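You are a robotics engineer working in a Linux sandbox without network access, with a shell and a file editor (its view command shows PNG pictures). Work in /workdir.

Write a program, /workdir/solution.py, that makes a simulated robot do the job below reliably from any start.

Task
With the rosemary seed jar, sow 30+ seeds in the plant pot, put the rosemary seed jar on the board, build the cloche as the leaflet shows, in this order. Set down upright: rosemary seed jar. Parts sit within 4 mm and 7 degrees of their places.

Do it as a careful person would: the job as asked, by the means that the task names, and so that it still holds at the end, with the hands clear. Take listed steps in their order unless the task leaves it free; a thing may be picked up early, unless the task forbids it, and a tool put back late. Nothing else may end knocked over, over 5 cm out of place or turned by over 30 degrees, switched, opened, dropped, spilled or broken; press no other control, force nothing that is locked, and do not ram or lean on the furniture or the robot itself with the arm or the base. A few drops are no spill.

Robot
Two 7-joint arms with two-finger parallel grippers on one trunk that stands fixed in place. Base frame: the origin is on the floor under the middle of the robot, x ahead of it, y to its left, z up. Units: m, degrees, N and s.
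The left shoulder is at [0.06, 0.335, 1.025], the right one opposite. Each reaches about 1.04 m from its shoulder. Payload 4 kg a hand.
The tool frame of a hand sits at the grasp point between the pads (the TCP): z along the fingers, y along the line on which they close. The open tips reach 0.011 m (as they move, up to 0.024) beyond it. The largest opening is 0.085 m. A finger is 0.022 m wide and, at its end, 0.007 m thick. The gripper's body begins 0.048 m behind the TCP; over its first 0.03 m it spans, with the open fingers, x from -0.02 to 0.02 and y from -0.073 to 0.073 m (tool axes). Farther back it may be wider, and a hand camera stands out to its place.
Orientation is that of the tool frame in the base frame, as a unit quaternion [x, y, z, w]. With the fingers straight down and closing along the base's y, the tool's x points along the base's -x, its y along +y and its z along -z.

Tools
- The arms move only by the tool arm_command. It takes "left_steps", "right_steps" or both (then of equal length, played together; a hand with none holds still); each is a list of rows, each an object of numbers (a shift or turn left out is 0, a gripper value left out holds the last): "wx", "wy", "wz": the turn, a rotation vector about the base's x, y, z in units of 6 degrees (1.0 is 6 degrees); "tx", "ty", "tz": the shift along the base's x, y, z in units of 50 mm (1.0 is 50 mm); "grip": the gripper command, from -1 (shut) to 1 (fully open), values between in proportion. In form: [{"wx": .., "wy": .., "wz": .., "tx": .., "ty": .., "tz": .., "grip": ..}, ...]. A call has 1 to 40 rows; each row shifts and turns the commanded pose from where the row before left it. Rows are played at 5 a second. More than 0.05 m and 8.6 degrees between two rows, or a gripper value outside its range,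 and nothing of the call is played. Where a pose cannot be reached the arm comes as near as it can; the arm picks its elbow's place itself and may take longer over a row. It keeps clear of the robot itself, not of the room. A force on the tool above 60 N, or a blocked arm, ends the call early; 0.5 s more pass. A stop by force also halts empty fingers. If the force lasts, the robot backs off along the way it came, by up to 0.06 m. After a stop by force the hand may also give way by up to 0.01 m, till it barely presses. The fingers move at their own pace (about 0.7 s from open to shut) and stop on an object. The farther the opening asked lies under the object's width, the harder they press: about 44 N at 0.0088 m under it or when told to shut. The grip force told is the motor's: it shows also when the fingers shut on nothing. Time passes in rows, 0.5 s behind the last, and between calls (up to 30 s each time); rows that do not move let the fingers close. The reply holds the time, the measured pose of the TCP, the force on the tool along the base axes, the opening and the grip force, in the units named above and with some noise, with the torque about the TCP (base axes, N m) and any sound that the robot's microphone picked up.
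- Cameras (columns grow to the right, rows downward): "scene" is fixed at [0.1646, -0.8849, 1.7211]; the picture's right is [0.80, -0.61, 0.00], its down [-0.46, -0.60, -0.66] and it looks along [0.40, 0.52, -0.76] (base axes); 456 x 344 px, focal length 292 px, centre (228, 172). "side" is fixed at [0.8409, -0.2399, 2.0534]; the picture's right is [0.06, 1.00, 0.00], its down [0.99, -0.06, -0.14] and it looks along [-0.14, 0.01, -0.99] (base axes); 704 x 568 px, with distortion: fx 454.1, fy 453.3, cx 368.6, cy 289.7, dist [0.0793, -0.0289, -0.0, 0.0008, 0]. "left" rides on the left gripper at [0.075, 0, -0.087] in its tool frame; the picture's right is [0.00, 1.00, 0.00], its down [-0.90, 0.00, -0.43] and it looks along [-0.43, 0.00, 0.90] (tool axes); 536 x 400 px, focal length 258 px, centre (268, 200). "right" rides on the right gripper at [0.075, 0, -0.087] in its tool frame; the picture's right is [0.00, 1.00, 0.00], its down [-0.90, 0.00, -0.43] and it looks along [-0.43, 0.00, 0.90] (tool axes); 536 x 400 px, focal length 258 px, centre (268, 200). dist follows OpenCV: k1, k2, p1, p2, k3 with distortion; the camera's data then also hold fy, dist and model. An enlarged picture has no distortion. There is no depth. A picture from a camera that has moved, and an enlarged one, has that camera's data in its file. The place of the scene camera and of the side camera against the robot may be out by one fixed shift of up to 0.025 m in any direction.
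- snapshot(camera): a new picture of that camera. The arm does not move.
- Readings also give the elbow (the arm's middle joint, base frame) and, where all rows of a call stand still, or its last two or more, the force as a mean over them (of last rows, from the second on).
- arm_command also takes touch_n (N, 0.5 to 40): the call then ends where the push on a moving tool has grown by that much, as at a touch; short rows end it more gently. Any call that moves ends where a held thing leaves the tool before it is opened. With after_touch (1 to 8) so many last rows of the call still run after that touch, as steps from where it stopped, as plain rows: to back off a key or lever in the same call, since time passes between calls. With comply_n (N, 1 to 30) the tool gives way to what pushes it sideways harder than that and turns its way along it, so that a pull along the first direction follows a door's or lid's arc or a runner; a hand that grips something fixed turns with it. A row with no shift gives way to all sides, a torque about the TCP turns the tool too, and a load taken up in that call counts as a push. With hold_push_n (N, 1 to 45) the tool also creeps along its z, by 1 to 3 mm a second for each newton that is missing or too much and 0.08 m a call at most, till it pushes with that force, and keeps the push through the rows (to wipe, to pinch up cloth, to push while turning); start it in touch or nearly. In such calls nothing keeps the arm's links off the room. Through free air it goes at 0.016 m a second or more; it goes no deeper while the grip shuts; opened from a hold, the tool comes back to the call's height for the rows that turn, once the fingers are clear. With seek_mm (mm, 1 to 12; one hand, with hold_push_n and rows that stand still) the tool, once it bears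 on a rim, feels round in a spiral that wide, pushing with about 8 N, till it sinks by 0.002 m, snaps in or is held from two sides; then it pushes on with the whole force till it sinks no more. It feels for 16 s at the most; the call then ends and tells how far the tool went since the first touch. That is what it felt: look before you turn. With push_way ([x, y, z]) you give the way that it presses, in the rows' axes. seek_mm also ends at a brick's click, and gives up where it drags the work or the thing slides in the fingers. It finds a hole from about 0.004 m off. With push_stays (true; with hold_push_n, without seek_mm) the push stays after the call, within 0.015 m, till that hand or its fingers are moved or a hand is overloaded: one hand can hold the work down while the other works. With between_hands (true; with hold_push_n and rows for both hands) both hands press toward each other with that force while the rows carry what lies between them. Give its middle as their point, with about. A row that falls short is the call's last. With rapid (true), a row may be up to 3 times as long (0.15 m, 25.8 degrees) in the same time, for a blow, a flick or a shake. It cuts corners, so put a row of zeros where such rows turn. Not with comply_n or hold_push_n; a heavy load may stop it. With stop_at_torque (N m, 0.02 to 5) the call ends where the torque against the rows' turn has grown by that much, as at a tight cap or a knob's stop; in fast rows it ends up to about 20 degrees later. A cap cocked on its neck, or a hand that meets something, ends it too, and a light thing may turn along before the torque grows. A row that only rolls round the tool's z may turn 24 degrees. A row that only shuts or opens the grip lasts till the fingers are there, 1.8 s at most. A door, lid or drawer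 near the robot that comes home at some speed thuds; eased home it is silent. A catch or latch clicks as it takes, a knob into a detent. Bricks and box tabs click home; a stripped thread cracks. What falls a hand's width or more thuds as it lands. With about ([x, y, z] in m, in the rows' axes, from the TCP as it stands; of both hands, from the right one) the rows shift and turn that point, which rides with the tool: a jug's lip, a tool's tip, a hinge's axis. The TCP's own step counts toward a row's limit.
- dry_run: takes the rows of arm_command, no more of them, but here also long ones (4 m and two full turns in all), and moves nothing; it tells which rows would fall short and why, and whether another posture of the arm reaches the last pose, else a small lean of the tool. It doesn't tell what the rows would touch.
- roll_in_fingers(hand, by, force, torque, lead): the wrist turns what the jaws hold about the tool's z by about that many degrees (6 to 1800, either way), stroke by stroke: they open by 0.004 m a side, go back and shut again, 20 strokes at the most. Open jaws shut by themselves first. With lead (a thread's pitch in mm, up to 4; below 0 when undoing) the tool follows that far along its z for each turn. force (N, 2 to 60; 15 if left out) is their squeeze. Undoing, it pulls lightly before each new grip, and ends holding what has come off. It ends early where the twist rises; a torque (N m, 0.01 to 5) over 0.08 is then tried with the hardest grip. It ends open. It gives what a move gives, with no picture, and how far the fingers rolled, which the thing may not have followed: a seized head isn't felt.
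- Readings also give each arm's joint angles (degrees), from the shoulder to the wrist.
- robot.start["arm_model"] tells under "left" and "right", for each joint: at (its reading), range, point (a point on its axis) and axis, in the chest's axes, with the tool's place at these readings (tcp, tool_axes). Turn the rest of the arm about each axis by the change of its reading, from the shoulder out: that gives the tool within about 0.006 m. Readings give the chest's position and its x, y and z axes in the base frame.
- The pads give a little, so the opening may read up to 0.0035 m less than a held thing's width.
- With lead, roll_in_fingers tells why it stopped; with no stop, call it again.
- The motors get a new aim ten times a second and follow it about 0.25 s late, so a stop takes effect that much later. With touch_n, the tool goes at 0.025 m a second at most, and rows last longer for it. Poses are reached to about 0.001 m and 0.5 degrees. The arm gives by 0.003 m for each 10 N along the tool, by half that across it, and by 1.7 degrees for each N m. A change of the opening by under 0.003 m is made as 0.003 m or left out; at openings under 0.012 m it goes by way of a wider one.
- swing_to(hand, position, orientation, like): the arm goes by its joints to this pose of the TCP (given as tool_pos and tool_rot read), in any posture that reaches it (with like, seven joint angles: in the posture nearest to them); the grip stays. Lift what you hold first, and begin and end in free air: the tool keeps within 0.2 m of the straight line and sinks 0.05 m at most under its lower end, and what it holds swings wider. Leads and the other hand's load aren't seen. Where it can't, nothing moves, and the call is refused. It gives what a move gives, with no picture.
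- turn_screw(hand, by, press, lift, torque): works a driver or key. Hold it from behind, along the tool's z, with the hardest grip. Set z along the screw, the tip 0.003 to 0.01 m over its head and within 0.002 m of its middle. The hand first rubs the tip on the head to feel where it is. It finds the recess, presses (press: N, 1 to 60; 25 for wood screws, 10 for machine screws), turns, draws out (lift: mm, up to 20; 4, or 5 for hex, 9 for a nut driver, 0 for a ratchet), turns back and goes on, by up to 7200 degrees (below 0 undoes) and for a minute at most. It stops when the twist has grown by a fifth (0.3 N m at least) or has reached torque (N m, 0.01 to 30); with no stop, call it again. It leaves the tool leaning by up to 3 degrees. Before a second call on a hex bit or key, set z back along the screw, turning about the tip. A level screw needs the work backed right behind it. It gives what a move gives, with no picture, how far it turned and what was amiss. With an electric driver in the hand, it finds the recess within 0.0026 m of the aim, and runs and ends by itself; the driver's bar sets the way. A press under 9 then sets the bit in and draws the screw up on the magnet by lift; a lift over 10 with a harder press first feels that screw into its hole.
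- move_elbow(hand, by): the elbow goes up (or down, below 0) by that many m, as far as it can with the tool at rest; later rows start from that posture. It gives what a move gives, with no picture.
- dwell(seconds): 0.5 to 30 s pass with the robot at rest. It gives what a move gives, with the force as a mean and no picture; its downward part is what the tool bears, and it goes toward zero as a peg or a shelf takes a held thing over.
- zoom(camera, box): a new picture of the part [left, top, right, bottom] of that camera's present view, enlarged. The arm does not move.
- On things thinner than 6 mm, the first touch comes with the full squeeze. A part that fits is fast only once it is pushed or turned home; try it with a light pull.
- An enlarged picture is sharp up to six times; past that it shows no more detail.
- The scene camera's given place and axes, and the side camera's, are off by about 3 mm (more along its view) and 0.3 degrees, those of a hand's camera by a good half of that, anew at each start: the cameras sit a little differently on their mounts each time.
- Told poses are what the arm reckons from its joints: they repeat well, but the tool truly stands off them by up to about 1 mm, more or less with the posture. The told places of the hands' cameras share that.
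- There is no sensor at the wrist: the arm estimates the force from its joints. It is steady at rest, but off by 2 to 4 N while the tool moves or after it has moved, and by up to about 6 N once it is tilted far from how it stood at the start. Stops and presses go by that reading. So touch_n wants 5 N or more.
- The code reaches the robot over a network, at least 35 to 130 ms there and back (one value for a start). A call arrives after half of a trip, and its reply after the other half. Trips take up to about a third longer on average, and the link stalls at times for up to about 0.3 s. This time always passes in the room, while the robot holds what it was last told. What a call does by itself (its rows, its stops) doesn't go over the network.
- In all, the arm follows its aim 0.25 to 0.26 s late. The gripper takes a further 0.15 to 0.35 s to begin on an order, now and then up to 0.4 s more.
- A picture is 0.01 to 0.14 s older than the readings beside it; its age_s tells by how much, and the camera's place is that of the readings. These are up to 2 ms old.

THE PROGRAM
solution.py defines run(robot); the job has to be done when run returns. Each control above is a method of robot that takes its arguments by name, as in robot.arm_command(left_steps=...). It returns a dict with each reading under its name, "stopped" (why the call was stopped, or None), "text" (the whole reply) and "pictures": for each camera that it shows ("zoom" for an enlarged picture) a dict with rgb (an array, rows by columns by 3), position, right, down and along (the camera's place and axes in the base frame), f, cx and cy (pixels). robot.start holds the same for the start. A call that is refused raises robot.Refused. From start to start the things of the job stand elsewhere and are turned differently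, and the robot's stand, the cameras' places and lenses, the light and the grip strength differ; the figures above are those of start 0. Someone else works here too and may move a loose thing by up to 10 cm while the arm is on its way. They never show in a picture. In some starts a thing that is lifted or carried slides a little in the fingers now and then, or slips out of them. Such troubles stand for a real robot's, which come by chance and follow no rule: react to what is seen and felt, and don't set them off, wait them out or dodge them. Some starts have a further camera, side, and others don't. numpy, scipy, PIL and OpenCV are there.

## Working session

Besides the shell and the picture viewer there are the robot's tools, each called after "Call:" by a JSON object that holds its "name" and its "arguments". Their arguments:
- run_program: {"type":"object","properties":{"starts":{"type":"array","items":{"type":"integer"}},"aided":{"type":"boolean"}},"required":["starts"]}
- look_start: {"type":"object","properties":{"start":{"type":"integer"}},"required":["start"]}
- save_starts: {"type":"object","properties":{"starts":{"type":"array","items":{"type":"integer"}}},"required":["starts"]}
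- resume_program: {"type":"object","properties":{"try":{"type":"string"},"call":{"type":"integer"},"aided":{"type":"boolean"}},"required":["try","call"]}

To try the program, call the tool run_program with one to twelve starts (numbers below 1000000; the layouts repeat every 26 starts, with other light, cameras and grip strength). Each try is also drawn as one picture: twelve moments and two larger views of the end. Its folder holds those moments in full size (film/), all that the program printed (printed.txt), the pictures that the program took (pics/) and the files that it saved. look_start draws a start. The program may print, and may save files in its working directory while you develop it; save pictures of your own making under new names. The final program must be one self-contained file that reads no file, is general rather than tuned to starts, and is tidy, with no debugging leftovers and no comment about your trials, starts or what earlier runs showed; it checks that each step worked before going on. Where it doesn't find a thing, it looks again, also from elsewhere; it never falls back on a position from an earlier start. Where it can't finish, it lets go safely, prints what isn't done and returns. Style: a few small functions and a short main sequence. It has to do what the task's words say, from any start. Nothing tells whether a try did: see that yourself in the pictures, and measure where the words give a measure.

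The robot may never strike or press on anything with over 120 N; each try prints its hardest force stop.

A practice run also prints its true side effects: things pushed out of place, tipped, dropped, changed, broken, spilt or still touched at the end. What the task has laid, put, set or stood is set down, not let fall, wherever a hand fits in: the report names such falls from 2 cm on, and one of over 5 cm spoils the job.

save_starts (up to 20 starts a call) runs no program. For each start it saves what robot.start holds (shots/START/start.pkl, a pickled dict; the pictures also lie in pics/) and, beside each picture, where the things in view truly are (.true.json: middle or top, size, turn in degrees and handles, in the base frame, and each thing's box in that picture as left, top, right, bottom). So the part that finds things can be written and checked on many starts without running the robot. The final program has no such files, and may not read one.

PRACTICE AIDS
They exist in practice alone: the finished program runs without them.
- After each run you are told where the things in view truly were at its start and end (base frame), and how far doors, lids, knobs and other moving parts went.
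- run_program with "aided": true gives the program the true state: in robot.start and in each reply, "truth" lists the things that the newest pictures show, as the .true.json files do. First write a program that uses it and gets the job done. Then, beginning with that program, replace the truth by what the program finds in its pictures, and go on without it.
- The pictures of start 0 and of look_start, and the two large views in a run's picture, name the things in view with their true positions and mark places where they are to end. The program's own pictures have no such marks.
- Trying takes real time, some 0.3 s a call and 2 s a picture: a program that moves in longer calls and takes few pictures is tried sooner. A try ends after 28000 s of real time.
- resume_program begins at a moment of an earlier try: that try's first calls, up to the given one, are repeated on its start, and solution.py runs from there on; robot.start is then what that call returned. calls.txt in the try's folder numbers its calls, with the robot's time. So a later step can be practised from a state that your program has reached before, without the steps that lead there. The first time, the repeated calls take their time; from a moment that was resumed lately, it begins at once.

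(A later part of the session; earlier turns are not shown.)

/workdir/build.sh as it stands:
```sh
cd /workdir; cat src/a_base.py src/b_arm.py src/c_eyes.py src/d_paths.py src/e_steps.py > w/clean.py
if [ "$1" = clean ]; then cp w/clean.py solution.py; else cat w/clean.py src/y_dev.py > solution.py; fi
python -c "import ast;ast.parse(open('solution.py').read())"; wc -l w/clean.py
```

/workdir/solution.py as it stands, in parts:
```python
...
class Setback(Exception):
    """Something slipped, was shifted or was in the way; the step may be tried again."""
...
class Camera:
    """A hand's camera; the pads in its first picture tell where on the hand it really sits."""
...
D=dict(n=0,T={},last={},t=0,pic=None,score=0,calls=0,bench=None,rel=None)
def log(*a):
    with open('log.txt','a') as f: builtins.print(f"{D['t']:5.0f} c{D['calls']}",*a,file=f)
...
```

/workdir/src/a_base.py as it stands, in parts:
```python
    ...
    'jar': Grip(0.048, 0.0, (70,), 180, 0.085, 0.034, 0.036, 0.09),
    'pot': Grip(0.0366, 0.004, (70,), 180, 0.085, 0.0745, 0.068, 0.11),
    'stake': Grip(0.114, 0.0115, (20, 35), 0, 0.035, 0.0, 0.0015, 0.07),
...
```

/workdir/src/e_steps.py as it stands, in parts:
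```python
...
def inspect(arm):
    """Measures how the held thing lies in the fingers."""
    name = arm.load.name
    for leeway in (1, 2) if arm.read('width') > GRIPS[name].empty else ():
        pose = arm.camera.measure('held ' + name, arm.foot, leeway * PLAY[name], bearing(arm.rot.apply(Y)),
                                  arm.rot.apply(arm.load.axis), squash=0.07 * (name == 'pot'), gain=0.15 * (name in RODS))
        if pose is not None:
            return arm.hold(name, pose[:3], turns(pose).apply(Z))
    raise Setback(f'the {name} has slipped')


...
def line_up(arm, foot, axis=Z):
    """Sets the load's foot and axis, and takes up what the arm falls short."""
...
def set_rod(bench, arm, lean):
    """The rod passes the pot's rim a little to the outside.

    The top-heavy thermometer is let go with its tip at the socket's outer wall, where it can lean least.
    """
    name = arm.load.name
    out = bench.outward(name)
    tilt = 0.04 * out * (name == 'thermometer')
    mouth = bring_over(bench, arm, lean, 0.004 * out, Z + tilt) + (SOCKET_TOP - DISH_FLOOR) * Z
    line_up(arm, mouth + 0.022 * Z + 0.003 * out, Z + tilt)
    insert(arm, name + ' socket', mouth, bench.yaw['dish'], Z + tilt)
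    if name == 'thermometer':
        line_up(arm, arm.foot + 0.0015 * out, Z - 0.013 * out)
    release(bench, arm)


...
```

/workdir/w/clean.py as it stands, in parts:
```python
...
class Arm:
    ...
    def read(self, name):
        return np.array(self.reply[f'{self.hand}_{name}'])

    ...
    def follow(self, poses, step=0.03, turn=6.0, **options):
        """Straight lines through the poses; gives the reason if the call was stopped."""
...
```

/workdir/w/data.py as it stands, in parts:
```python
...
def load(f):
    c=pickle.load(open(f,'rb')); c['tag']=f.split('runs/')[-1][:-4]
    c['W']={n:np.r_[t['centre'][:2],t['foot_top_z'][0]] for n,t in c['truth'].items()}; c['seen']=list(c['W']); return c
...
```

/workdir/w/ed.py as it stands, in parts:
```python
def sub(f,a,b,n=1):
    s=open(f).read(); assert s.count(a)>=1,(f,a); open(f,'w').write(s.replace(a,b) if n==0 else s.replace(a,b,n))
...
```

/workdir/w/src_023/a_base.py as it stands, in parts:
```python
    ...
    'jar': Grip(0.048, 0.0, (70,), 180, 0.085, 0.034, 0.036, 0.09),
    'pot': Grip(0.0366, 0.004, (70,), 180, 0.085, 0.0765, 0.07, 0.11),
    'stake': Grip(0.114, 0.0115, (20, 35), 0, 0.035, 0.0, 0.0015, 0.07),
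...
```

```bash
cd /workdir && cp -r src w/src_026 && python - <<'E'
exec(open('w/ed.py').read())
sub(A,"0.085, 0.0745, 0.068, 0.11","0.085, 0.0765, 0.07, 0.11")
sub(E,"squash=0.07 * (name == 'pot')","squash=0.06 * (name == 'pot')")
sub(E,'''    """The rod passes the pot's rim a little to the outside.

    The top-heavy thermometer is let go with its tip at the socket's outer wall, where it can lean least.
    """
''','''    """The rod passes the pot's rim a little to the outside, and drops the last bit as the fingers cannot follow."""
''')
sub(E,'''    if name == 'thermometer':
        line_up(arm, arm.foot + 0.0015 * out, Z - 0.013 * out)
''','')
E
diff w/src_023/e_steps.py src/e_steps.py | head -120; diff w/src_023/a_base.py src/a_base.py; cat w/t20.py; python w/t20.py 2>&1 | tail -50 | cut -c1-200
```

```text
14c14,17
<     """Looks for a thing near a guess, or near where it was last seen, and notes where it is."""
---
>     """Looks for a thing near a guess, or near where it was last seen, and notes where it is.
> 
>     The thermometer may lean, and then its top counts. A pot that has been held may still be a little oval.
>     """
16c19
<     level, up, yaw = REACHES.get(name, (0.012, 0.005, 0))
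---
>     level, up, yaw = leeway * np.array(REACHES.get(name, (0.012, 0.005, 0)))
18c21,23
<     pose = arm.camera.measure(look or name, guess, leeway * ways(level, up * near, yaw), bench.yaw.get(name, 0))
---
>     tilt, squash = 7 * (name == 'thermometer'), 0.03 * (name == 'pot' and name in bench.yaw)
>     pose = arm.camera.measure(look or name, guess, ways(level, up * near, yaw, tilt, ROD_LENGTH, squash),
>                               bench.yaw.get(name, 0), squash=squash)
21,22c26,27
<     bench.at[name] = pose[:3]
<     if not LOOKS[name].round:
---
>     bench.at[name] = pose[:3] + ROD_LENGTH * at_height(turns(pose).apply(Z), 0)
>     if yaw:
25,26c30,31
<         bench.at['stake'] = bench.hole('stake')
<         bench.at['thermometer'][2], bench.at['dish'][2] = bench.at['stake'][2], pose[2]
---
>         bench.at['stake'] = pose[:3] - ROD_OFFSET * heading(pose[5] + 90) + HOLDER_FLOOR * Z
>         bench.at['thermometer'][2] = bench.at['stake'][2]
33c38
<     grid = np.array([(x, y, height, 0, 0, 0) for x in np.arange(0.42, 1.12, 0.004)
---
>     grid = np.array([(x, y, height, 0, 0, 0, 0) for x in np.arange(0.42, 1.12, 0.004)
43a49,62
> def find_dish(bench, arm, view):
>     """Its sockets tell how it is turned; once they may be hidden, they are asked only if it has moved."""
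>     before = bench.at.get('dish')
>     if not search(bench, arm, view, 'dish'):
>         return False
>     if 'dish' in bench.yaw and apart(before, bench.at['dish']) < 0.008:
>         bench.at['dish'] = before
>         return True
>     pose = arm.camera.measure('sockets', bench.at['dish'], ways(0.004, 0, 180))
>     if pose is not None:
>         bench.yaw['dish'] = pose[5]
>     return pose is not None
> 
> 
45c64,66
<     """The dish's sockets tell how it and the board are turned; the thermometer leads to the holder."""
---
>     """The dish leads to the board, and the thermometer to the holder with the stake."""
>     if name == 'dish':
>         return find_dish(bench, arm, view)
50c71
<         return locate(bench, arm, 'board', at_height(bench.at['dish'], BOARD))
---
>         return locate(bench, arm, 'board', bench.at['dish'])
56,62c77
<     if not search(bench, arm, view, name):
<         return False
<     if name == 'dish':
<         pose = arm.camera.measure('sockets', bench.at['dish'], ways(0.004, 0, 180))
<         if pose is not None:
<             bench.yaw['dish'] = pose[5]
<     return name != 'dish' or name in bench.yaw
---
>     return search(bench, arm, view, name)
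87c102
<     view, _ = arm.camera.close_up(LOOKS['pot'], np.r_[bench.at['pot'], 0, 0, 0][None])
---
>     view, _ = arm.camera.close_up(LOOKS['pot'], np.r_[bench.at['pot'], 0, 0, 0, 0][None])
98c113
<         'stake': ways(0.001, 0, tilt=7, pivot=0.114), 'thermometer': ways(0.001, 0.005, tilt=10, pivot=0.114),
---
>         'stake': ways(0.001, 0, tilt=7, pivot=0.114), 'thermometer': ways(0.001, 0.008, tilt=10, pivot=0.114),
105,107c120,122
<     for _ in range(2 * (arm.read('width') > GRIPS[name].empty)):
<         pose = arm.camera.measure('held ' + name, arm.foot, PLAY[name], bearing(arm.rot.apply(Y)),
<                                   arm.rot.apply(arm.load.axis), gain=0.15 * (name in RODS))
---
>     for leeway in (1, 2) if arm.read('width') > GRIPS[name].empty else ():
>         pose = arm.camera.measure('held ' + name, arm.foot, leeway * PLAY[name], bearing(arm.rot.apply(Y)),
>                                   arm.rot.apply(arm.load.axis), squash=0.06 * (name == 'pot'), gain=0.15 * (name in RODS))
132c147
<         raise Setback(f'the {name} was moved')
---
>         raise Setback(f'the {name} is not where it was')
138c153,154
<             raise Setback(stopped or f'the {name} was moved')
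---
>             bench.blind.append((bench.at[name], bearing(rot.apply(Z))))
>             raise Setback(stopped or f'the {name} is not where it was')
151a168
>     bench.at[name] = at_height(arm.foot, bench.at[name][2])
197c214
<     arm.load, bench.at[name] = None, foot
---
>     arm.load, bench.at[name], bench.yaw[name] = None, foot, bearing(arm.rot.apply(Y))
201a219,234
> def insert(arm, hole, mouth, yaw, axis=Z):
>     """Sights a hole and lowers the held rod into it; where it misses, the touch tells its tip's height."""
>     name = arm.load.name
>     for _ in range(5):
>         inspect(arm)
>         seen = arm.camera.measure(hole, mouth, ways(0.005, 0, 3 * (name == 'stake')), yaw)
>         if seen is None:
>             raise Setback(f'the {hole} is not where it was')
>         line_up(arm, seen[:3] + 0.02 * Z, axis)
>         if not lower(arm, mouth[2] - 0.015) or arm.foot[2] < mouth[2] - 0.008:
>             return
>         arm.hold(name, at_height(arm.foot, mouth[2]), arm.rot.apply(arm.load.axis))
>         arm.shift(0.022 * Z, step=0.004)
>     raise Setback(f'the {name} does not go into the {hole}')
> 
> 
204c237,238
<     height = max(arm.foot[2], bench.height_over(arm.load.name, arm.foot, home)) + 0.03
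---
>     name = arm.load.name
3a4
> from contextlib import suppress
13c14
< RODS, ROD_OFFSET, HOLDER_FLOOR = ('stake', 'thermometer'), 0.0452, 0.004
---
> RODS, ROD_LENGTH, ROD_OFFSET, HOLDER_FLOOR, HOLDER_TOP = ('stake', 'thermometer'), 0.115, 0.0452, 0.004, 0.029
25d25
<     'holder': [(0.026, 0.030)],
37c37
<     'plug': Grip(0.023, 0.015, (15, 28, 40), 0, 0.055, 0.028, 0.033, 0.08),
---
>     'plug': Grip(0.023, 0.015, (15, 28, 40), 0, 0.050, 0.028, 0.033, 0.08),
exec(open('/workdir/w/eye.py').read())
import os,re
for d in sorted(glob.glob('/workdir/runs/02[0124-9]*')):
    r=os.path.basename(d); H=[c for c in recs('held-pot',r,False) if 'pot' in c['truth']]
    if not H: continue
    L=open(d+'/log.txt').read().split('\n'); i=[k for k,l in enumerate(L) if 'held-pot' in l]
    ws=[l.split('w ')[-1] for l in L if 'held-pot' in l]
    st=[re.sub(r'.*in row (\d+).* w ([\d.]+) (.*)',r'row\1 w\2 \3',l).replace('[]','') for l in L[i[0]-2:i[-1]-1] if 'stop:' in l]
    hs=[round(1000*(c['tcp'][2]-c['truth']['pot']['foot_top_z'][0])) for c in H]
    if st or max(hs)>42 or r[:3]>'023': print(r[:3],r[9:],hs,'t',[c['truth']['pot']['tilt'] for c in H],ws[0],ws[-2:][0],st)
020 32 [38, 40, 39, 37] t [0, 1, 1, 0] 77.2 77.2 ['row13 w0.0772 ']
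020 33 [39, 46, 43, 41] t [0, 2, 0, 0] 77.3 77.7 []
020 34 [39, 39, 39, 39] t [0, 1, 1, 0] 76.0 76.0 ['row13 w0.076 ']
020 35 [41, 44, 40, 36] t [4, 6, 1, 0] 76.9 77.2 ['row14 w0.0772 ']
020 37 [40, 40, 39, 35] t [0, 1, 0, 0] 77.2 77.2 ['row13 w0.0772 ']
021 39 [38, 38, 39, 33] t [0, 0, 0, 0] 77.2 77.2 ['row14 w0.0772 ']
021 40 [39, 64, 64, 64, 64] t [0, 0, 0, 0, 0] 77.5 78.7 ['row1 w0.0833 ']
021 41 [40, 40, 40, 39] t [0, 0, 0, 0] 77.2 77.2 ['row13 w0.0772 ']
021 42 [39, 40, 39, 34] t [0, 1, 0, 0] 77.2 77.2 ['row13 w0.0772 ']
021 43 [39, 39, 40, 37] t [0, 1, 1, 0] 77.1 77.1 ['row12 w0.0771 ']
021 44 [42, 44, 43, 39] t [1, 0, 1, 0] 77.5 77.5 ['row1 w0.0775 ']
021 45 [39, 39, 39, 34] t [0, 1, 1, 0] 77.2 77.2 ['row14 w0.0776 ']
021 46 [40, 40, 40, 35] t [0, 0, 0, 0] 77.2 77.2 ['row13 w0.0772 ']
021 47 [43, 47, 48, 46, 40] t [3, 5, 4, 2, 0] 77.5 77.5 ['row1 w0.0775 ']
021 49 [40, 40, 40, 35] t [0, 1, 1, 0] 77.2 76.7 ['row13 w0.0772 ']
022 38 [40, 40, 40, 37] t [0, 1, 1, 0] 76.8 76.8 ['row13 w0.0768 ']
022 44 [49, 49, 49, 53, 54, 49] t [0, 0, 0, 1, 2, 0] 76.8 77.5 ['row2 w0.0768 ']
022 46 [38, 38, 39, 32] t [0, 1, 1, 0] 77.2 77.2 ['row13 w0.0772 ']
022 47 [41, 46, 41, 41, 35] t [2, 5, 0, 0, 0] 77.5 77.5 ['row1 w0.0775 ']
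022 49 [40, 40, 41, 36] t [0, 1, 1, 0] 77.2 77.2 ['row13 w0.0767 ']
022 50 [40, 40, 39, 38] t [0, 0, 0, 0] 77.2 76.9 ['row12 w0.0769 ']
022 51 [38, 39, 39, 34] t [0, 1, 1, 0] 77.2 77.2 ['row14 w0.0775 ']
022 52 [40, 40, 39, 35] t [0, 0, 0, 0] 77.2 77.2 ['row13 w0.0772 ']
022 53 [40, 40, 41, 37] t [0, 0, 1, 0] 76.8 76.8 ['row13 w0.0768 ']
022 54 [39, 40, 39, 34] t [0, 0, 0, 1] 77.3 77.3 ['row13 w0.0773 ']
022 55 [43, 46, 45, 46, 39] t [0, 1, 0, 0, 0] 78.0 77.7 ['row1 w0.0853 ', 'row1 w0.0809 ']
024 44 [39, 39, 39, 37] t [0, 0, 0, 0] 76.2 76.2 []
024 47 [39, 39, 39, 37] t [0, 0, 1, 0] 75.6 75.6 ['row13 w0.076 ']
024 49 [38, 39, 39, 35] t [0, 1, 1, 0] 75.6 75.6 []
024 56 [42, 50, 46, 40] t [1, 5, 2, 0] 75.2 75.2 ['row1 w0.0752 ']
024 57 [38, 40, 39, 35] t [0, 1, 0, 0] 75.5 75.5 ['row14 w0.0752 ']
024 58 [40, 48, 44, 42] t [0, 4, 1, 0] 75.9 75.9 ['row13 w0.0759 ']
024 59 [40, 48, 48, 44] t [0, 1, 1, 0] 75.7 76.4 []
024 60 [39, 39, 39, 38] t [0, 0, 1, 0] 75.9 75.5 ['row12 w0.0759 ']
024 61 [39, 40, 39, 37] t [0, 0, 0, 0] 75.7 75.7 ['row13 w0.0751 ']
024 62 [40, 40, 41, 37] t [0, 1, 1, 0] 75.9 75.6 ['row14 w0.0756 ']
024 63 [39, 44, 41, 40] t [0, 3, 0, 0] 75.6 75.6 ['row13 w0.0756 ']
024 64 [40, 44, 42, 41] t [0, 2, 0, 0] 76.4 76.4 ['row13 w0.0764 ']
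025 49 [39, 40, 40, 38] t [0, 1, 1, 0] 75.6 75.6 ['row13 w0.0756 ']
025 57 [41, 39, 39, 35] t [0, 1, 1, 0] 75.5 75.5 ['row13 w0.0752 ']
025 63 [38, 44, 41, 38] t [0, 4, 0, 0] 75.6 75.6 ['row13 w0.0756 ']
025 65 [38, 39, 39, 38] t [0, 1, 1, 0] 75.6 75.6 ['row13 w0.0756 ']
025 66 [40, 40, 41, 39] t [0, 1, 1, 0] 74.3 73.9 ['row13 w0.0743 ']
025 67 [40, 42, 41, 38] t [0, 1, 1, 0] 75.9 75.9 ['row13 w0.0755 ']
026 38 [41, 42, 42, 40] t [0, 1, 1, 0] 76.0 75.6 ['row13 w0.076 ']
026 53 [35, 37, 36, 36, 32] t [0, 1, 1, 0, 0] 75.2 75.2 ['row1 w0.0752 ']
026 56 [43, 45, 50, 48, 42] t [1, 2, 5, 2, 0] 75.2 75.6 ['row1 w0.0752 ']
026 57 [39, 40, 40, 36] t [0, 0, 0, 0] 75.5 75.5 []
026 63 [58, 58, 43, 58, 59, 54, 49] t [3, 3, 1, 6, 7, 4, 0] 74.1 74.9 ["row3 w0.073 ['heard: crack']", 'row15 w0.0737 ']
026 64 [39, 39, 39, 35] t [0, 0, 0, 0] 75.7 75.7 ['row13 w0.0757 ']
```

```bash
cd /workdir && cat > w/x3.py <<'E'

# ======================= fault injection
FAIL={('stake socket',None):1,('thermometer socket',None):1,('dish under glass',None):1,('held dome','plug'):1,('pot','jar'):1}
_m2=Camera.measure
def measure2(self,name,*a,**k):
    r=_m2(self,name,*a,**k)
    for key in ((name,None),(name,self.arm.load and self.arm.load.name)):
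        if FAIL.get(key): FAIL[key]-=1; log('INJECT',name); return None
    return r
Camera.measure=measure2
_w2=watch
def watch(*a):
    _w2(*a)
    if not D.get('w2'): D['w2']=1; log('INJECT watch'); raise Setback('the dish was moved')
E
sh build.sh && cat w/x3.py >> solution.py
```

```text
1126 w/clean.py
```

Call:
{"name": "run_program", "arguments": {"starts": [68,69,70,71,72,73], "aided": true}}

```text
start 68: the program ran to its end; ended at 933 s after 540 calls; force stops 0; side effects: none; picture: runs/027_start68/film.png
truly, at the start (base frame, m): rosemary seed jar middle [0.615, 0.3, 0.843], turned -86.0 degrees; plant pot middle [0.874, -0.203, 0.846], turned -116.0 degrees; board top [0.614, -0.087, 0.808], turned -94.0 degrees; cloche dish middle [0.614, -0.087, 0.826], turned -94.0 degrees; plant stake middle [0.583, 0.148, 0.869], turned -94.0 degrees; stem thermometer middle [0.676, 0.147, 0.869], turned -93.0 degrees; clear dome middle [0.602, -0.282, 0.901], turned -94.0 degrees; vent plug middle [0.673, 0.06, 0.82], turned -94.0 degrees; stake holder middle [0.628, 0.148, 0.823], turned -94.0 degrees; cloche board middle [0.614, -0.087, 0.804], turned -94.0 degrees; wooden dibber middle [0.785, 0.251, 0.813], turned 82.0 degrees
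truly, at the end (base frame, m): rosemary seed jar middle [0.561, 0.053, 0.851], turned -122.0 degrees; plant pot middle [0.613, -0.085, 0.878], turned -91.0 degrees; board top [0.614, -0.087, 0.808], turned -94.0 degrees; cloche dish middle [0.614, -0.087, 0.826], turned -94.0 degrees; plant stake middle [0.617, -0.029, 0.872], turned -93.0 degrees; stem thermometer middle [0.612, -0.149, 0.872], turned -139.0 degrees; clear dome middle [0.614, -0.087, 0.908], turned -69.0 degrees; vent plug middle [0.614, -0.087, 1.001], turned -77.0 degrees; cloche board middle [0.614, -0.087, 0.804], turned -94.0 degrees; stake holder middle [0.629, 0.148, 0.823], turned -94.0 degrees
truly, parts that move: seed drawer slides from 0 (shut) to 300 (open) mm: 0 at the start, 0 to 0 on the way, 0 at the end; label drawer slides from 0 (shut) to 300 (open) mm: 0 at the start, 0 to 0 on the way, 0 at the end; mister nozzle turns from 0 (shut) to 90 (open) degrees: 90 at the start, 90 to 90 on the way, 90 at the end; mister trigger turns from 0 (shut) to 20 (open) degrees: -0 at the start, -0 to -0 on the way, -0 at the end
Setback: the pot is not where it was.
Setback: the dish was moved.
Setback: the stake socket is not where it was.
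Setback: the thermometer socket is not where it was.
Setback: the dish is not where it was.
Setback: the dome is not where it was.
Setback: the plug is not where it was.
Done: the seeds are sown, the jar is on the board and the cloche is built.

start 69: the program ran to its end; ended at 1091 s after 639 calls; force stops 0; side effects: spilled 11 ml or g; something was spilt; picture: runs/027_start69/film.png
truly, at the start (base frame, m): rosemary seed jar middle [0.626, 0.253, 0.843], turned -86.0 degrees; plant pot middle [0.791, -0.174, 0.846], turned 148.0 degrees; board top [0.562, -0.096, 0.808], turned -91.0 degrees; cloche dish middle [0.562, -0.096, 0.826], turned -91.0 degrees; plant stake middle [0.522, 0.137, 0.869], turned -91.0 degrees; stem thermometer middle [0.615, 0.14, 0.869], turned -91.0 degrees; clear dome middle [0.557, -0.291, 0.901], turned -91.0 degrees; vent plug middle [0.615, 0.052, 0.82], turned -91.0 degrees; cloche board middle [0.562, -0.096, 0.804], turned -91.0 degrees; stake holder middle [0.567, 0.139, 0.823], turned -91.0 degrees
truly, at the end (base frame, m): rosemary seed jar middle [0.506, 0.039, 0.851], turned -75.0 degrees; plant pot middle [0.563, -0.097, 0.878], turned 161.0 degrees; board top [0.562, -0.096, 0.808], turned -91.0 degrees; cloche dish middle [0.562, -0.097, 0.826], turned -91.0 degrees; plant stake middle [0.563, -0.039, 0.872], turned -91.0 degrees; stem thermometer middle [0.56, -0.158, 0.872], turned -132.0 degrees; clear dome middle [0.561, -0.097, 0.908], turned -69.0 degrees; vent plug middle [0.561, -0.098, 1.001], turned -140.0 degrees; cloche board middle [0.562, -0.096, 0.804], turned -91.0 degrees; stake holder middle [0.568, 0.137, 0.823], turned -92.0 degrees
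truly, parts that move: seed drawer slides from 0 (shut) to 300 (open) mm: 0 at the start, 0 to 0 on the way, 0 at the end; label drawer slides from 0 (shut) to 300 (open) mm: 0 at the start, 0 to 0 on the way, 0 at the end; mister nozzle turns from 0 (shut) to 90 (open) degrees: 90 at the start, 90 to 90 on the way, 90 at the end; mister trigger turns from 0 (shut) to 20 (open) degrees: -0 at the start, -0 to -0 on the way, -0 at the end
Setback: the pot is not where it was.
Setback: the pot is not where it was.
Setback: the dish was moved.
Setback: the stake socket is not where it was.
Setback: the thermometer socket is not where it was.
Setback: the dish is not where it was.
Setback: the dome does not go down.
Setback: the dome is not where it was.
Done: the seeds are sown, the jar is on the board and the cloche is built.

start 70: the program ran to its end; ended at 336 s after 199 calls; force stops 0; side effects: spilled 42 ml or g; pot is still touched; something was spilt; picture: runs/027_start70/film.png
truly, at the start (base frame, m): rosemary seed jar middle [0.706, 0.379, 0.843], turned -95.0 degrees; plant pot middle [0.898, 0.094, 0.846], turned 78.0 degrees; board top [0.66, 0.016, 0.808], turned -90.0 degrees; cloche dish middle [0.66, 0.016, 0.826], turned -90.0 degrees; plant stake middle [0.615, 0.249, 0.869], turned -90.0 degrees; stem thermometer middle [0.708, 0.254, 0.869], turned -90.0 degrees; clear dome middle [0.66, -0.179, 0.901], turned -90.0 degrees; vent plug middle [0.71, 0.166, 0.82], turned -90.0 degrees; cloche leaflet middle [0.682, -0.563, 0.933], turned -91.0 degrees; stake holder middle [0.66, 0.251, 0.823], turned -90.0 degrees
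truly, at the end (base frame, m): rosemary seed jar middle [0.599, 0.167, 0.851], turned 1.0 degrees; plant pot middle [0.312, 0.572, 1.229], turned 30.0 degrees; board top [0.66, 0.016, 0.808], turned -90.0 degrees; cloche dish middle [0.66, 0.016, 0.826], turned -90.0 degrees; plant stake middle [0.615, 0.249, 0.869], turned -90.0 degrees; stem thermometer middle [0.708, 0.254, 0.869], turned -90.0 degrees; clear dome middle [0.66, -0.179, 0.901], turned -90.0 degrees; vent plug middle [0.71, 0.166, 0.82], turned -90.0 degrees
truly, parts that move: seed drawer slides from 0 (shut) to 300 (open) mm: 0 at the start, 0 to 0 on the way, 0 at the end; kitchen scale tare button slides from 0 (shut) to 2 (open) mm: -0 at the start, -0 to -0 on the way, -0 at the end; label drawer slides from 0 (shut) to 300 (open) mm: 0 at the start, 0 to 0 on the way, 0 at the end
Setback: the pot is not where it was.
Setback: the pot has slipped.
Stopped: not found standing: pot. Not done: pot, stake, thermometer, dome, plug.

start 71: the program ran to its end; ended at 1092 s after 570 calls; force stops 0; side effects: spilled 8 ml or g; something was spilt; picture: runs/027_start71/film.png
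truly, at the start (base frame, m): rosemary seed jar middle [0.648, 0.411, 0.843], turned -83.0 degrees; plant pot middle [0.89, -0.119, 0.846], turned 83.0 degrees; board top [0.623, 0.007, 0.808], turned -92.0 degrees; cloche dish middle [0.623, 0.007, 0.826], turned -92.0 degrees; plant stake middle [0.584, 0.241, 0.869], turned -92.0 degrees; stem thermometer middle [0.677, 0.243, 0.869], turned -91.0 degrees; clear dome middle [0.618, -0.188, 0.901], turned -92.0 degrees; vent plug middle [0.677, 0.156, 0.82], turned -92.0 degrees; cloche leaflet middle [0.611, -0.59, 0.933], turned -87.0 degrees; stake holder middle [0.629, 0.242, 0.823], turned -92.0 degrees
truly, at the end (base frame, m): rosemary seed jar middle [0.565, 0.147, 0.851], turned -117.0 degrees; plant pot middle [0.623, 0.009, 0.878], turned 96.0 degrees; board top [0.623, 0.007, 0.808], turned -92.0 degrees; cloche dish middle [0.623, 0.007, 0.826], turned -92.0 degrees; plant stake middle [0.624, 0.065, 0.872], turned -92.0 degrees; stem thermometer middle [0.622, -0.055, 0.872], turned -52.0 degrees; clear dome middle [0.623, 0.006, 0.908], turned -81.0 degrees; vent plug middle [0.624, 0.006, 1.001], turned -140.0 degrees; cloche board middle [0.623, 0.007, 0.804], turned -92.0 degrees; stake holder middle [0.629, 0.237, 0.823], turned -93.0 degrees
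truly, parts that move: seed drawer slides from 0 (shut) to 300 (open) mm: 0 at the start, 0 to 0 on the way, 0 at the end; label drawer slides from 0 (shut) to 300 (open) mm: 0 at the start, 0 to 0 on the way, 0 at the end; kitchen scale tare button slides from 0 (shut) to 2 (open) mm: -0 at the start, -0 to -0 on the way, -0 at the end; mister nozzle turns from 0 (shut) to 90 (open) degrees: 90 at the start, 90 to 90 on the way, 90 at the end; mister trigger turns from 0 (shut) to 20 (open) degrees: -0 at the start, -0 to -0 on the way, -0 at the end
Setback: the pot is not where it was.
Setback: the dish was moved.
Setback: the stake socket is not where it was.
Setback: the thermometer socket is not where it was.
Setback: the thermometer has slipped.
Setback: the dish is not where it was.
Setback: the dome has slipped.
Setback: the dome is not where it was.
Done: the seeds are sown, the jar is on the board and the cloche is built.

start 72: the program ran to its end; ended at 889 s after 495 calls; force stops 0; side effects: spilled 5 ml or g; something was spilt; picture: runs/027_start72/film.png
truly, at the start (base frame, m): rosemary seed jar middle [0.666, 0.416, 0.843], turned -79.0 degrees; plant pot middle [0.909, 0.007, 0.846], turned 99.0 degrees; board top [0.665, 0.063, 0.808], turned -86.0 degrees; cloche dish middle [0.665, 0.063, 0.826], turned -86.0 degrees; plant stake middle [0.605, 0.292, 0.869], turned -86.0 degrees; stem thermometer middle [0.697, 0.303, 0.869], turned -86.0 degrees; clear dome middle [0.678, -0.131, 0.901], turned -86.0 degrees; vent plug middle [0.705, 0.216, 0.82], turned -86.0 degrees; stake holder middle [0.65, 0.298, 0.823], turned -86.0 degrees
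truly, at the end (base frame, m): rosemary seed jar middle [0.599, 0.178, 0.851], turned -90.0 degrees; plant pot middle [0.667, 0.062, 0.878], turned 135.0 degrees; board top [0.665, 0.063, 0.808], turned -86.0 degrees; cloche dish middle [0.665, 0.063, 0.826], turned -86.0 degrees; plant stake middle [0.661, 0.122, 0.872], turned -86.0 degrees; stem thermometer middle [0.669, 0.002, 0.872], turned -75.0 degrees; clear dome middle [0.666, 0.063, 0.908], turned -50.0 degrees; vent plug middle [0.666, 0.062, 1.001], turned -110.0 degrees; cloche board middle [0.665, 0.063, 0.804], turned -86.0 degrees; stake holder middle [0.647, 0.291, 0.823], turned -90.0 degrees
truly, parts that move: seed drawer slides from 0 (shut) to 300 (open) mm: 0 at the start, 0 to 0 on the way, 0 at the end; label drawer slides from 0 (shut) to 300 (open) mm: 0 at the start, 0 to 0 on the way, 0 at the end; mister nozzle turns from 0 (shut) to 90 (open) degrees: 90 at the start, 90 to 90 on the way, 90 at the end; mister trigger turns from 0 (shut) to 20 (open) degrees: -0 at the start, -0 to -0 on the way, -0 at the end
Setback: the pot is not where it was.
Setback: the dish was moved.
Setback: the stake socket is not where it was.
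Setback: the thermometer socket is not where it was.
Setback: the dish is not where it was.
Setback: the dome is not where it was.
Done: the seeds are sown, the jar is on the board and the cloche is built.

start 73: the program ran to its end; ended at 548 s after 324 calls; force stops 0; side effects: none; picture: runs/027_start73/film.png
truly, at the start (base frame, m): rosemary seed jar middle [0.651, 0.405, 0.843], turned -90.0 degrees; plant pot middle [0.882, -0.076, 0.846], turned -137.0 degrees; board top [0.617, 0.039, 0.808], turned 87.0 degrees; cloche dish middle [0.617, 0.039, 0.826], turned 87.0 degrees; plant stake middle [0.65, -0.2, 0.869], turned 87.0 degrees; stem thermometer middle [0.563, -0.196, 0.869], turned 87.0 degrees; clear dome middle [0.626, 0.234, 0.901], turned 87.0 degrees; vent plug middle [0.56, -0.108, 0.82], turned 87.0 degrees; stake holder middle [0.606, -0.195, 0.823], turned 87.0 degrees; cloche board middle [0.617, 0.039, 0.804], turned 87.0 degrees
truly, at the end (base frame, m): rosemary seed jar middle [0.631, -0.108, 0.851], turned -50.0 degrees; plant pot middle [0.617, 0.041, 0.878], turned -126.0 degrees; board top [0.617, 0.039, 0.808], turned 87.0 degrees; cloche dish middle [0.617, 0.039, 0.826], turned 87.0 degrees; plant stake middle [0.649, -0.197, 0.869], turned 87.0 degrees; stem thermometer middle [0.563, -0.196, 0.869], turned 87.0 degrees; clear dome middle [0.626, 0.234, 0.901], turned 87.0 degrees; vent plug middle [0.56, -0.108, 0.82], turned 87.0 degrees
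truly, parts that move: seed drawer slides from 0 (shut) to 300 (open) mm: 0 at the start, 0 to 0 on the way, 0 at the end; kitchen scale tare button slides from 0 (shut) to 2 (open) mm: -0 at the start, -0 to -0 on the way, -0 at the end; label drawer slides from 0 (shut) to 300 (open) mm: 0 at the start, 0 to 0 on the way, 0 at the end; mister nozzle turns from 0 (shut) to 90 (open) degrees: 90 at the start, 90 to 90 on the way, 90 at the end; mister trigger turns from 0 (shut) to 20 (open) degrees: -0 at the start, -0 to -0 on the way, -0 at the end; cloth drawer slides from 0 (shut) to 300 (open) mm: 0 at the start, 0 to 0 on the way, 0 at the end
Setback: the pot is not where it was.
Setback: the dish was moved.
Setback: the stake is not where it was.
Setback: the stake is not where it was.
Setback: the stake is not where it was.
Setback: the stake socket is not where it was.
Stopped: the stake could not be put in its place. Not done: stake, thermometer, dome, plug.
```

```bash
cd /workdir && echo 70; tail -32 runs/027_start70/log.txt | cut -c1-170; echo 73; grep -n -A14 "begin.*" runs/027_start73/log.txt | sed -n '/sits (.pot/,$p' | cut -c1-160 | head -75
```

```text
70
  283 c161   NOT 048_pot 0.16 0.69 d [-2.5 0.9 0.0] err [45.5 -169.1 -390.5] squash 0.016 
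  283 c162   NOT 049_pot 0.15 0.91 d [-6.6 5.1 0.0] err [73.4 -124.9 -390.5] squash 0.037 
  298 c163 begin ('left', 'y0 l36', ['l2', 'r2'])
  298 c164 MOVED pot [146.0 2.0 1.0] yaw -1.0 tilt 52
  298 c168   NOT 051_pot 0.28 1.00 d [2.4 0.3 0.0] err [464.4 532.3 -391.5] squash 0.059 
  298 c169   NOT 052_pot 0.83 0.03 d [-0.0 -0.6 0.0] err [470.0 367.4 -391.5] squash 0.002 
  298 c170   NOT 053_pot 0.23 0.99 d [2.7 0.5 0.0] err [500.7 520.5 -391.5] squash 0.019 
  298 c171   NOT 054_pot 0.20 0.56 d [-5.2 3.9 0.0] err [-103.2 -112.1 -391.5] squash 0.029 
  306 c172 begin ('left', 'y0 l36', ['l0', 'r1'])
  306 c173 MOVED pot [-239.0 -1.0 0.0] yaw 0.0 tilt 52
  306 c177   NOT 056_pot 0.33 0.18 d [-2.0 -2.8 0.0] err [291.0 22.2 -390.5] squash 0.052 
  306 c178   NOT 057_pot 0.33 0.28 d [-1.4 -0.2 0.0] err [307.6 -3.2 -390.5] squash 0.058 
  306 c179   NOT 058_pot 0.12 0.98 d [5.5 1.6 0.0] err [422.5 86.6 -390.5] squash 0.057 
  306 c180   NOT 059_pot 0.14 0.54 d [0.4 10.7 0.0] err [85.4 -56.3 -390.5] squash 0.045 
  312 c181 begin ('left', 'y0 l36', ['l0', 'rinf'])
  312 c182 MOVED pot [140.0 221.0 0.0] yaw -1.0 tilt 52
  312 c186   NOT 061_pot 0.30 1.00 d [-1.8 2.8 0.0] err [555.2 326.8 -390.5] squash 0.000 
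  312 c187   NOT 062_pot 0.36 0.13 d [0.1 9.4 0.0] err [173.1 -166.6 -390.5] squash 0.059 
  312 c188   NOT 063_pot 0.19 0.84 d [1.4 0.1 0.0] err [18.4 -175.9 -390.5] squash 0.024 
  312 c189   NOT 064_pot 0.20 0.78 d [11.8 4.0 0.0] err [0.8 -184.0 -390.5] squash 0.042 
  332 c191 begin ('right', 'y0 l36', ['linf', 'r0', 'l1'])
  332 c192 MOVED pot [-167.0 350.0 -37.0] yaw -52.0 tilt 30
  332 c196   NOT 066_pot 0.26 0.37 d [0.0 -2.3 0.0] err [676.0 -856.3 -359.5] squash 0.034 
  332 c197   NOT 067_pot 0.28 0.08 d [2.2 -1.7 0.0] err [334.2 -559.7 -359.5] 
  332 c198   NOT 068_pot 0.33 0.17 d [-9.6 -6.0 0.0] err [346.4 -596.0 -359.5] squash 0.015 
  332 c199   NOT 069_pot 0.17 0.51 d [6.2 -1.7 0.0] err [666.2 -1067.7 -359.5] squash 0.041 
  332 c199 PRINT Stopped: not found standing: pot. Not done: pot, stake, thermometer, dome, plug.
  332 c199 END pot [-348.0 556.0] z 328 tilt 30
  332 c199 END stake [-45.0 174.5] z -3 tilt 2
  332 c199 END thermometer [48.0 296.5] z -4 tilt 4
  332 c199 END dome [0.0 -195.0] z -7 tilt 0
  332 c199 END plug [50.0 150.0] z -181 tilt 0
73
```

```bash
cd /workdir && echo 70; grep -n "" runs/027_start70/log.txt | sed -n '38,62p' | cut -c1-170; echo 73; grep -n "" runs/027_start73/log.txt | awk '/sits \(.pot/{f=1} f' | grep -v "_board\|_dish\|_sockets" | cut -c1-150 | head -60
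```

```text
70
38:  206 c111 bring_over ('y36 l70', ['l6', 'l4'])
39:  214 c116   see 033_held-jar 0.64 0.93 d [2.1 0.6 -0.7] err [0.8 0.2 0.1] tilt 0.9/1 w 39.3
40:  219 c119 stop: stopped in row 7 (left hand): the force on the tool changed  F [0.3, 0.5, 2.1] w 0.0393 []
41:  219 c119 lower (True, 'foot 0.8080 aim 0.8030', [0.3, 0.5, 2.1])
42:  219 c120   see 034_held-jar 0.61 0.88 d [-0.2 -0.0 -0.1] err [0.8 0.4 -0.1] tilt 0.2/0 w 39.3
43:  224 c123   see 035_jar 0.65 0.86 d [0.1 0.6 -0.3] err [0.7 1.1 -0.3] 
44:  224 c123 sits ('jar', True)
45:  239 c125 begin ('left', 'y0 l36', ['l2', 'r2'])
46:  239 c126   see 036_pot 0.84 1.00 d [-1.9 0.8 0.0] err [-1.7 -0.2 0.9] 
47:  239 c127 count_seeds 244
48:  248 c128 begin ('left', 'y0 l70', ['l5', 'r5'])
49:  249 c130   see 037_pot 0.86 1.00 d [1.4 -0.2 0.0] err [-0.3 -0.4 0.9] 
50:  252 c132   see 038_pot 0.84 0.99 d [0.7 0.4 -0.5] err [0.4 -0.0 0.4] 
51:  254 c134   see 039_pot 0.81 0.99 d [0.1 -0.2 -0.3] err [0.5 -0.2 0.0] 
52:  257 c136   see 040_pot 0.81 0.97 d [-0.3 -0.3 0.1] err [0.2 -0.5 0.2] 
53:  258 c138   see 041_pot 0.78 1.00 d [0.3 -0.1 0.4] err [0.5 -0.6 0.5] 
54:  264 c142 stop: stopped in row 3 (left hand): the held thing left the tool;  F [1.0, 1.0, -0.5] w 0.0736 []
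55:  265 c144   NOT 042_held-pot 0.33 0.65 d [-15.4 -3.4 -7.9] err [-8.5 -6.0 12.2] tilt 8.3/3 w 78.4
56:  265 c145   NOT 043_held-pot 0.43 0.90 d [-3.9 -1.3 -16.0] err [-1.8 1.0 4.1] tilt 4.1/3 w 78.4
57:  265 c145 PRINT Setback: the pot has slipped.
58:  273 c149 stop: stopped in row 14 (left hand): the force on the tool changed F [0.4, 0.6, -0.8] w 0.078 []
59:  273 c149 lower (True, 'foot 0.8198 aim 0.8005', [0.4, 0.6, -0.8])
60:  283 c153 begin ('left', 'y0 l36', ['l0', 'r0'])
61:  283 c158   see 045_dish 0.57 0.89 d [-1.1 -1.8 0.0] err [-1.1 0.2 0.0] 
62:  283 c159   NOT 046_pot 0.16 0.69 d [-5.6 2.5 0.0] err [10.4 -187.5 -390.5] squash 0.012 
73
88:  372 c217 sits ('pot', True)
89:  382 c219 begin ('right', 'y-3 l35', ['linf', 'r34', 'linf', 'r14'])
90:  386 c222   see 069_holder 0.58 d [-1.7 -1.2 0.8] err [-2.0 -0.2 0.8] dyaw 0.2 
91:  388 c224   see 070_holder 0.57 d [-0.6 0.4 -0.3] err [-2.6 0.2 0.5] dyaw 0.3 
92:  389 c226   see 071_holder 0.43 d [1.5 0.0 -0.3] err [-1.2 0.2 0.1] dyaw 0.3 
93:  391 c228   NOT 072_holder 0.35 d [-0.1 -0.2 0.0] err [-1.3 0.0 0.2] dyaw 0.6 
94:  393 c229 PRINT Setback: the stake is not where it was.
95:  404 c231 begin ('right', 'y0 l36', ['l0', 'r0'])
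97:  404 c237   see 075_thermometer 0.71 0.89 d [1.9 -6.0 0.0] err [2.2 -5.2 1.1] tilt 2.8/4 
98:  404 c238   see 076_holder 0.66 d [-4.3 6.6 0.0]  
99:  418 c239 begin ('right', 'y-3 l35', ['linf', 'r34', 'linf', 'r14'])
100:  421 c242   see 077_holder 0.61 d [-2.6 -1.0 0.8] err [-3.2 0.1 0.9] dyaw 0.3 
101:  422 c244   see 078_holder 0.50 d [0.2 -0.2 -0.3] err [-3.0 -0.1 0.6] dyaw 0.3 
102:  424 c246   see 079_holder 0.41 d [2.2 0.3 -0.4] err [-0.8 0.2 0.2] dyaw 0.4 
103:  426 c248   NOT 080_holder 0.33 d [-0.8 -0.0 0.1] err [-1.6 0.1 0.3] dyaw 0.5 
104:  428 c249 PRINT Setback: the stake is not where it was.
105:  438 c251 begin ('right', 'y0 l36', ['l0', 'r0'])
107:  438 c257   see 083_thermometer 0.71 0.92 d [1.3 -4.8 0.0] err [1.8 -4.7 1.2] tilt 2.1/4 
108:  438 c258   see 084_holder 0.67 d [-4.3 6.5 0.0]  
109:  452 c259 begin ('right', 'y-3 l35', ['linf', 'r37', 'linf', 'r16'])
110:  455 c262   see 085_holder 0.62 d [-2.2 -0.6 0.7] err [-3.1 0.1 0.9] dyaw 0.3 
111:  456 c264   see 086_holder 0.51 d [3.2 -0.4 -0.3] err [0.0 -0.2 0.6] dyaw 0.3 
112:  458 c266   see 087_holder 0.44 d [-0.9 -0.0 -0.1] err [-0.9 -0.3 0.5] dyaw 0.3 
113:  460 c268   NOT 088_holder 0.30 d [0.3 0.3 -0.5] err [-0.6 0.0 0.0] dyaw 0.5 
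114:  462 c269 PRINT Setback: the stake is not where it was.
115:  473 c271 begin ('right', 'y0 l36', ['l0', 'r0'])
117:  473 c277   see 091_thermometer 0.73 0.97 d [1.7 -4.2 0.0] err [2.1 -4.4 1.5] tilt 1.8/4 
118:  473 c278   see 092_holder 0.66 d [-4.4 6.6 0.0]  
119:  486 c279 begin ('right', 'y-3 l35', ['linf', 'r36', 'linf', 'r15'])
120:  489 c282   see 093_holder 0.63 d [-1.9 -0.7 0.5] err [-2.6 0.2 1.0] dyaw 0.3 
121:  491 c284   see 094_holder 0.51 d [2.8 -0.2 -0.5] err [0.2 -0.1 0.5] dyaw 0.4 
122:  492 c286   see 095_holder 0.47 d [-0.2 -0.3 -0.4] err [-0.0 -0.4 0.1] dyaw 0.4 
123:  494 c288   see 096_holder 0.38 d [-0.6 -0.1 -0.0] err [-0.6 -0.5 0.1] dyaw 0.4 
124:  500 c293   see 097_held-stake 0.86 1.00 d [-1.4 -0.2 0.0] err [-1.0 0.6 -0.2] dyaw 0.4 tilt 0.6/0 w 3.2
125:  506 c297   see 098_held-stake 0.91 1.00 d [-0.4 -0.1 0.0] err [-0.2 0.2 0.1] dyaw 0.3 tilt 0.6/0 w 3.2
126:  506 c297 bring_over ('y-3 l36', ['r0'])
127:  512 c302   see 099_held-stake 0.86 1.00 d [0.3 -0.2 0.0] err [-0.6 0.2 0.1] dyaw 0.4 tilt 0.3/1 w 3.2
128:  512 c303   see 100_stake-socket 0.71 d [-2.1 -1.6 0.0] err [-2.3 0.1 0.0] dyaw -0.7 
129:  512 c303 INJECT stake socket
130:  512 c303 PRINT Setback: the stake socket is not where it was.
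131:  521 c307   see 101_held-stake 0.90 1.00 d [0.6 -0.1 0.0] err [-0.1 0.7 0.4] dyaw 0.4 tilt 0.1/1 w 3.2
132:  521 c308   see 102_stake-hole 0.59 d [0.0 0.4 0.0]  
133:  528 c312 lower (False, 'foot 0.8228 aim 0.8221', [-0.9, 0.9, -1.5])
134:  530 c313 stop: stopped in row 5 (right hand): the force on the tool changed F [-0.5, 0.7, 0.0] w 0.0032 []
135:  530 c313 lower (True, 'foot 0.8121 aim 0.8091', [-0.5, 0.7, 0.0])
136:  544 c317 begin ('right', 'y0 l36', ['l0', 'r0'])
138:  544 c323   see 105_thermometer 0.71 0.96 d [2.1 -5.9 0.0] err [2.2 -5.4 1.1] tilt 2.6/5 
139:  544 c324   see 106_holder 0.66 d [-4.6 6.9 0.0]  
140:  544 c324 PRINT Stopped: the stake could not be put in its place. Not done: stake, thermometer, dome, plug.
141:  544 c324 END pot [0.0 2.0] z -0 tilt 0
142:  544 c324 END stake [35.1 -177.6] z -3 tilt 0
143:  544 c324 END thermometer [-57.1 -293.4] z -4 tilt 5
144:  544 c324 END dome [9.0 195.0] z -7 tilt 0
145:  544 c324 END plug [-57.0 -147.0] z -181 tilt 0
```

```bash
cd /workdir && cat w/show.py; python w/show.py 3 420 027s73/069 027s73/071 027s73/072 027s73/088 027s70/042 027s70/043
```

```text
exec(open('/workdir/w/eye.py').read())
ims=[]; size=int(sys.argv[2])
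for a in sys.argv[3:]:
    run,n=a.split('/'); r,s=run.split('s')
    for c in recs('*',f'{r}_start{s}',False):
        if c['tag'].split('/')[1].startswith(n):
            c['rgb']=cv2.imread('/workdir/runs/'+c['tag'].replace('_s','_start',1)+'.png')[:,:,::-1]
            v=view(c); im=cv2.resize((255*(v.rgb[:,:,::-1]/255)**0.8).astype(np.uint8),None,fx=size/v.rgb.shape[1],fy=size/v.rgb.shape[1],interpolation=cv2.INTER_AREA)
            if c['name'] in LOOKS:
                for p in px(v,LOOKS[c['name']],c['pose'])*size/v.rgb.shape[1]: cv2.circle(im,(int(p[0]*4),int(p[1]*4)),4,(255,0,255),-1,cv2.LINE_AA,2)
            cv2.putText(im,c['tag'][4:],(3,14),0,0.45,(0,255,255),1); ims.append(im)
mont(ims,'/workdir/w/o.png',int(sys.argv[1]))
```

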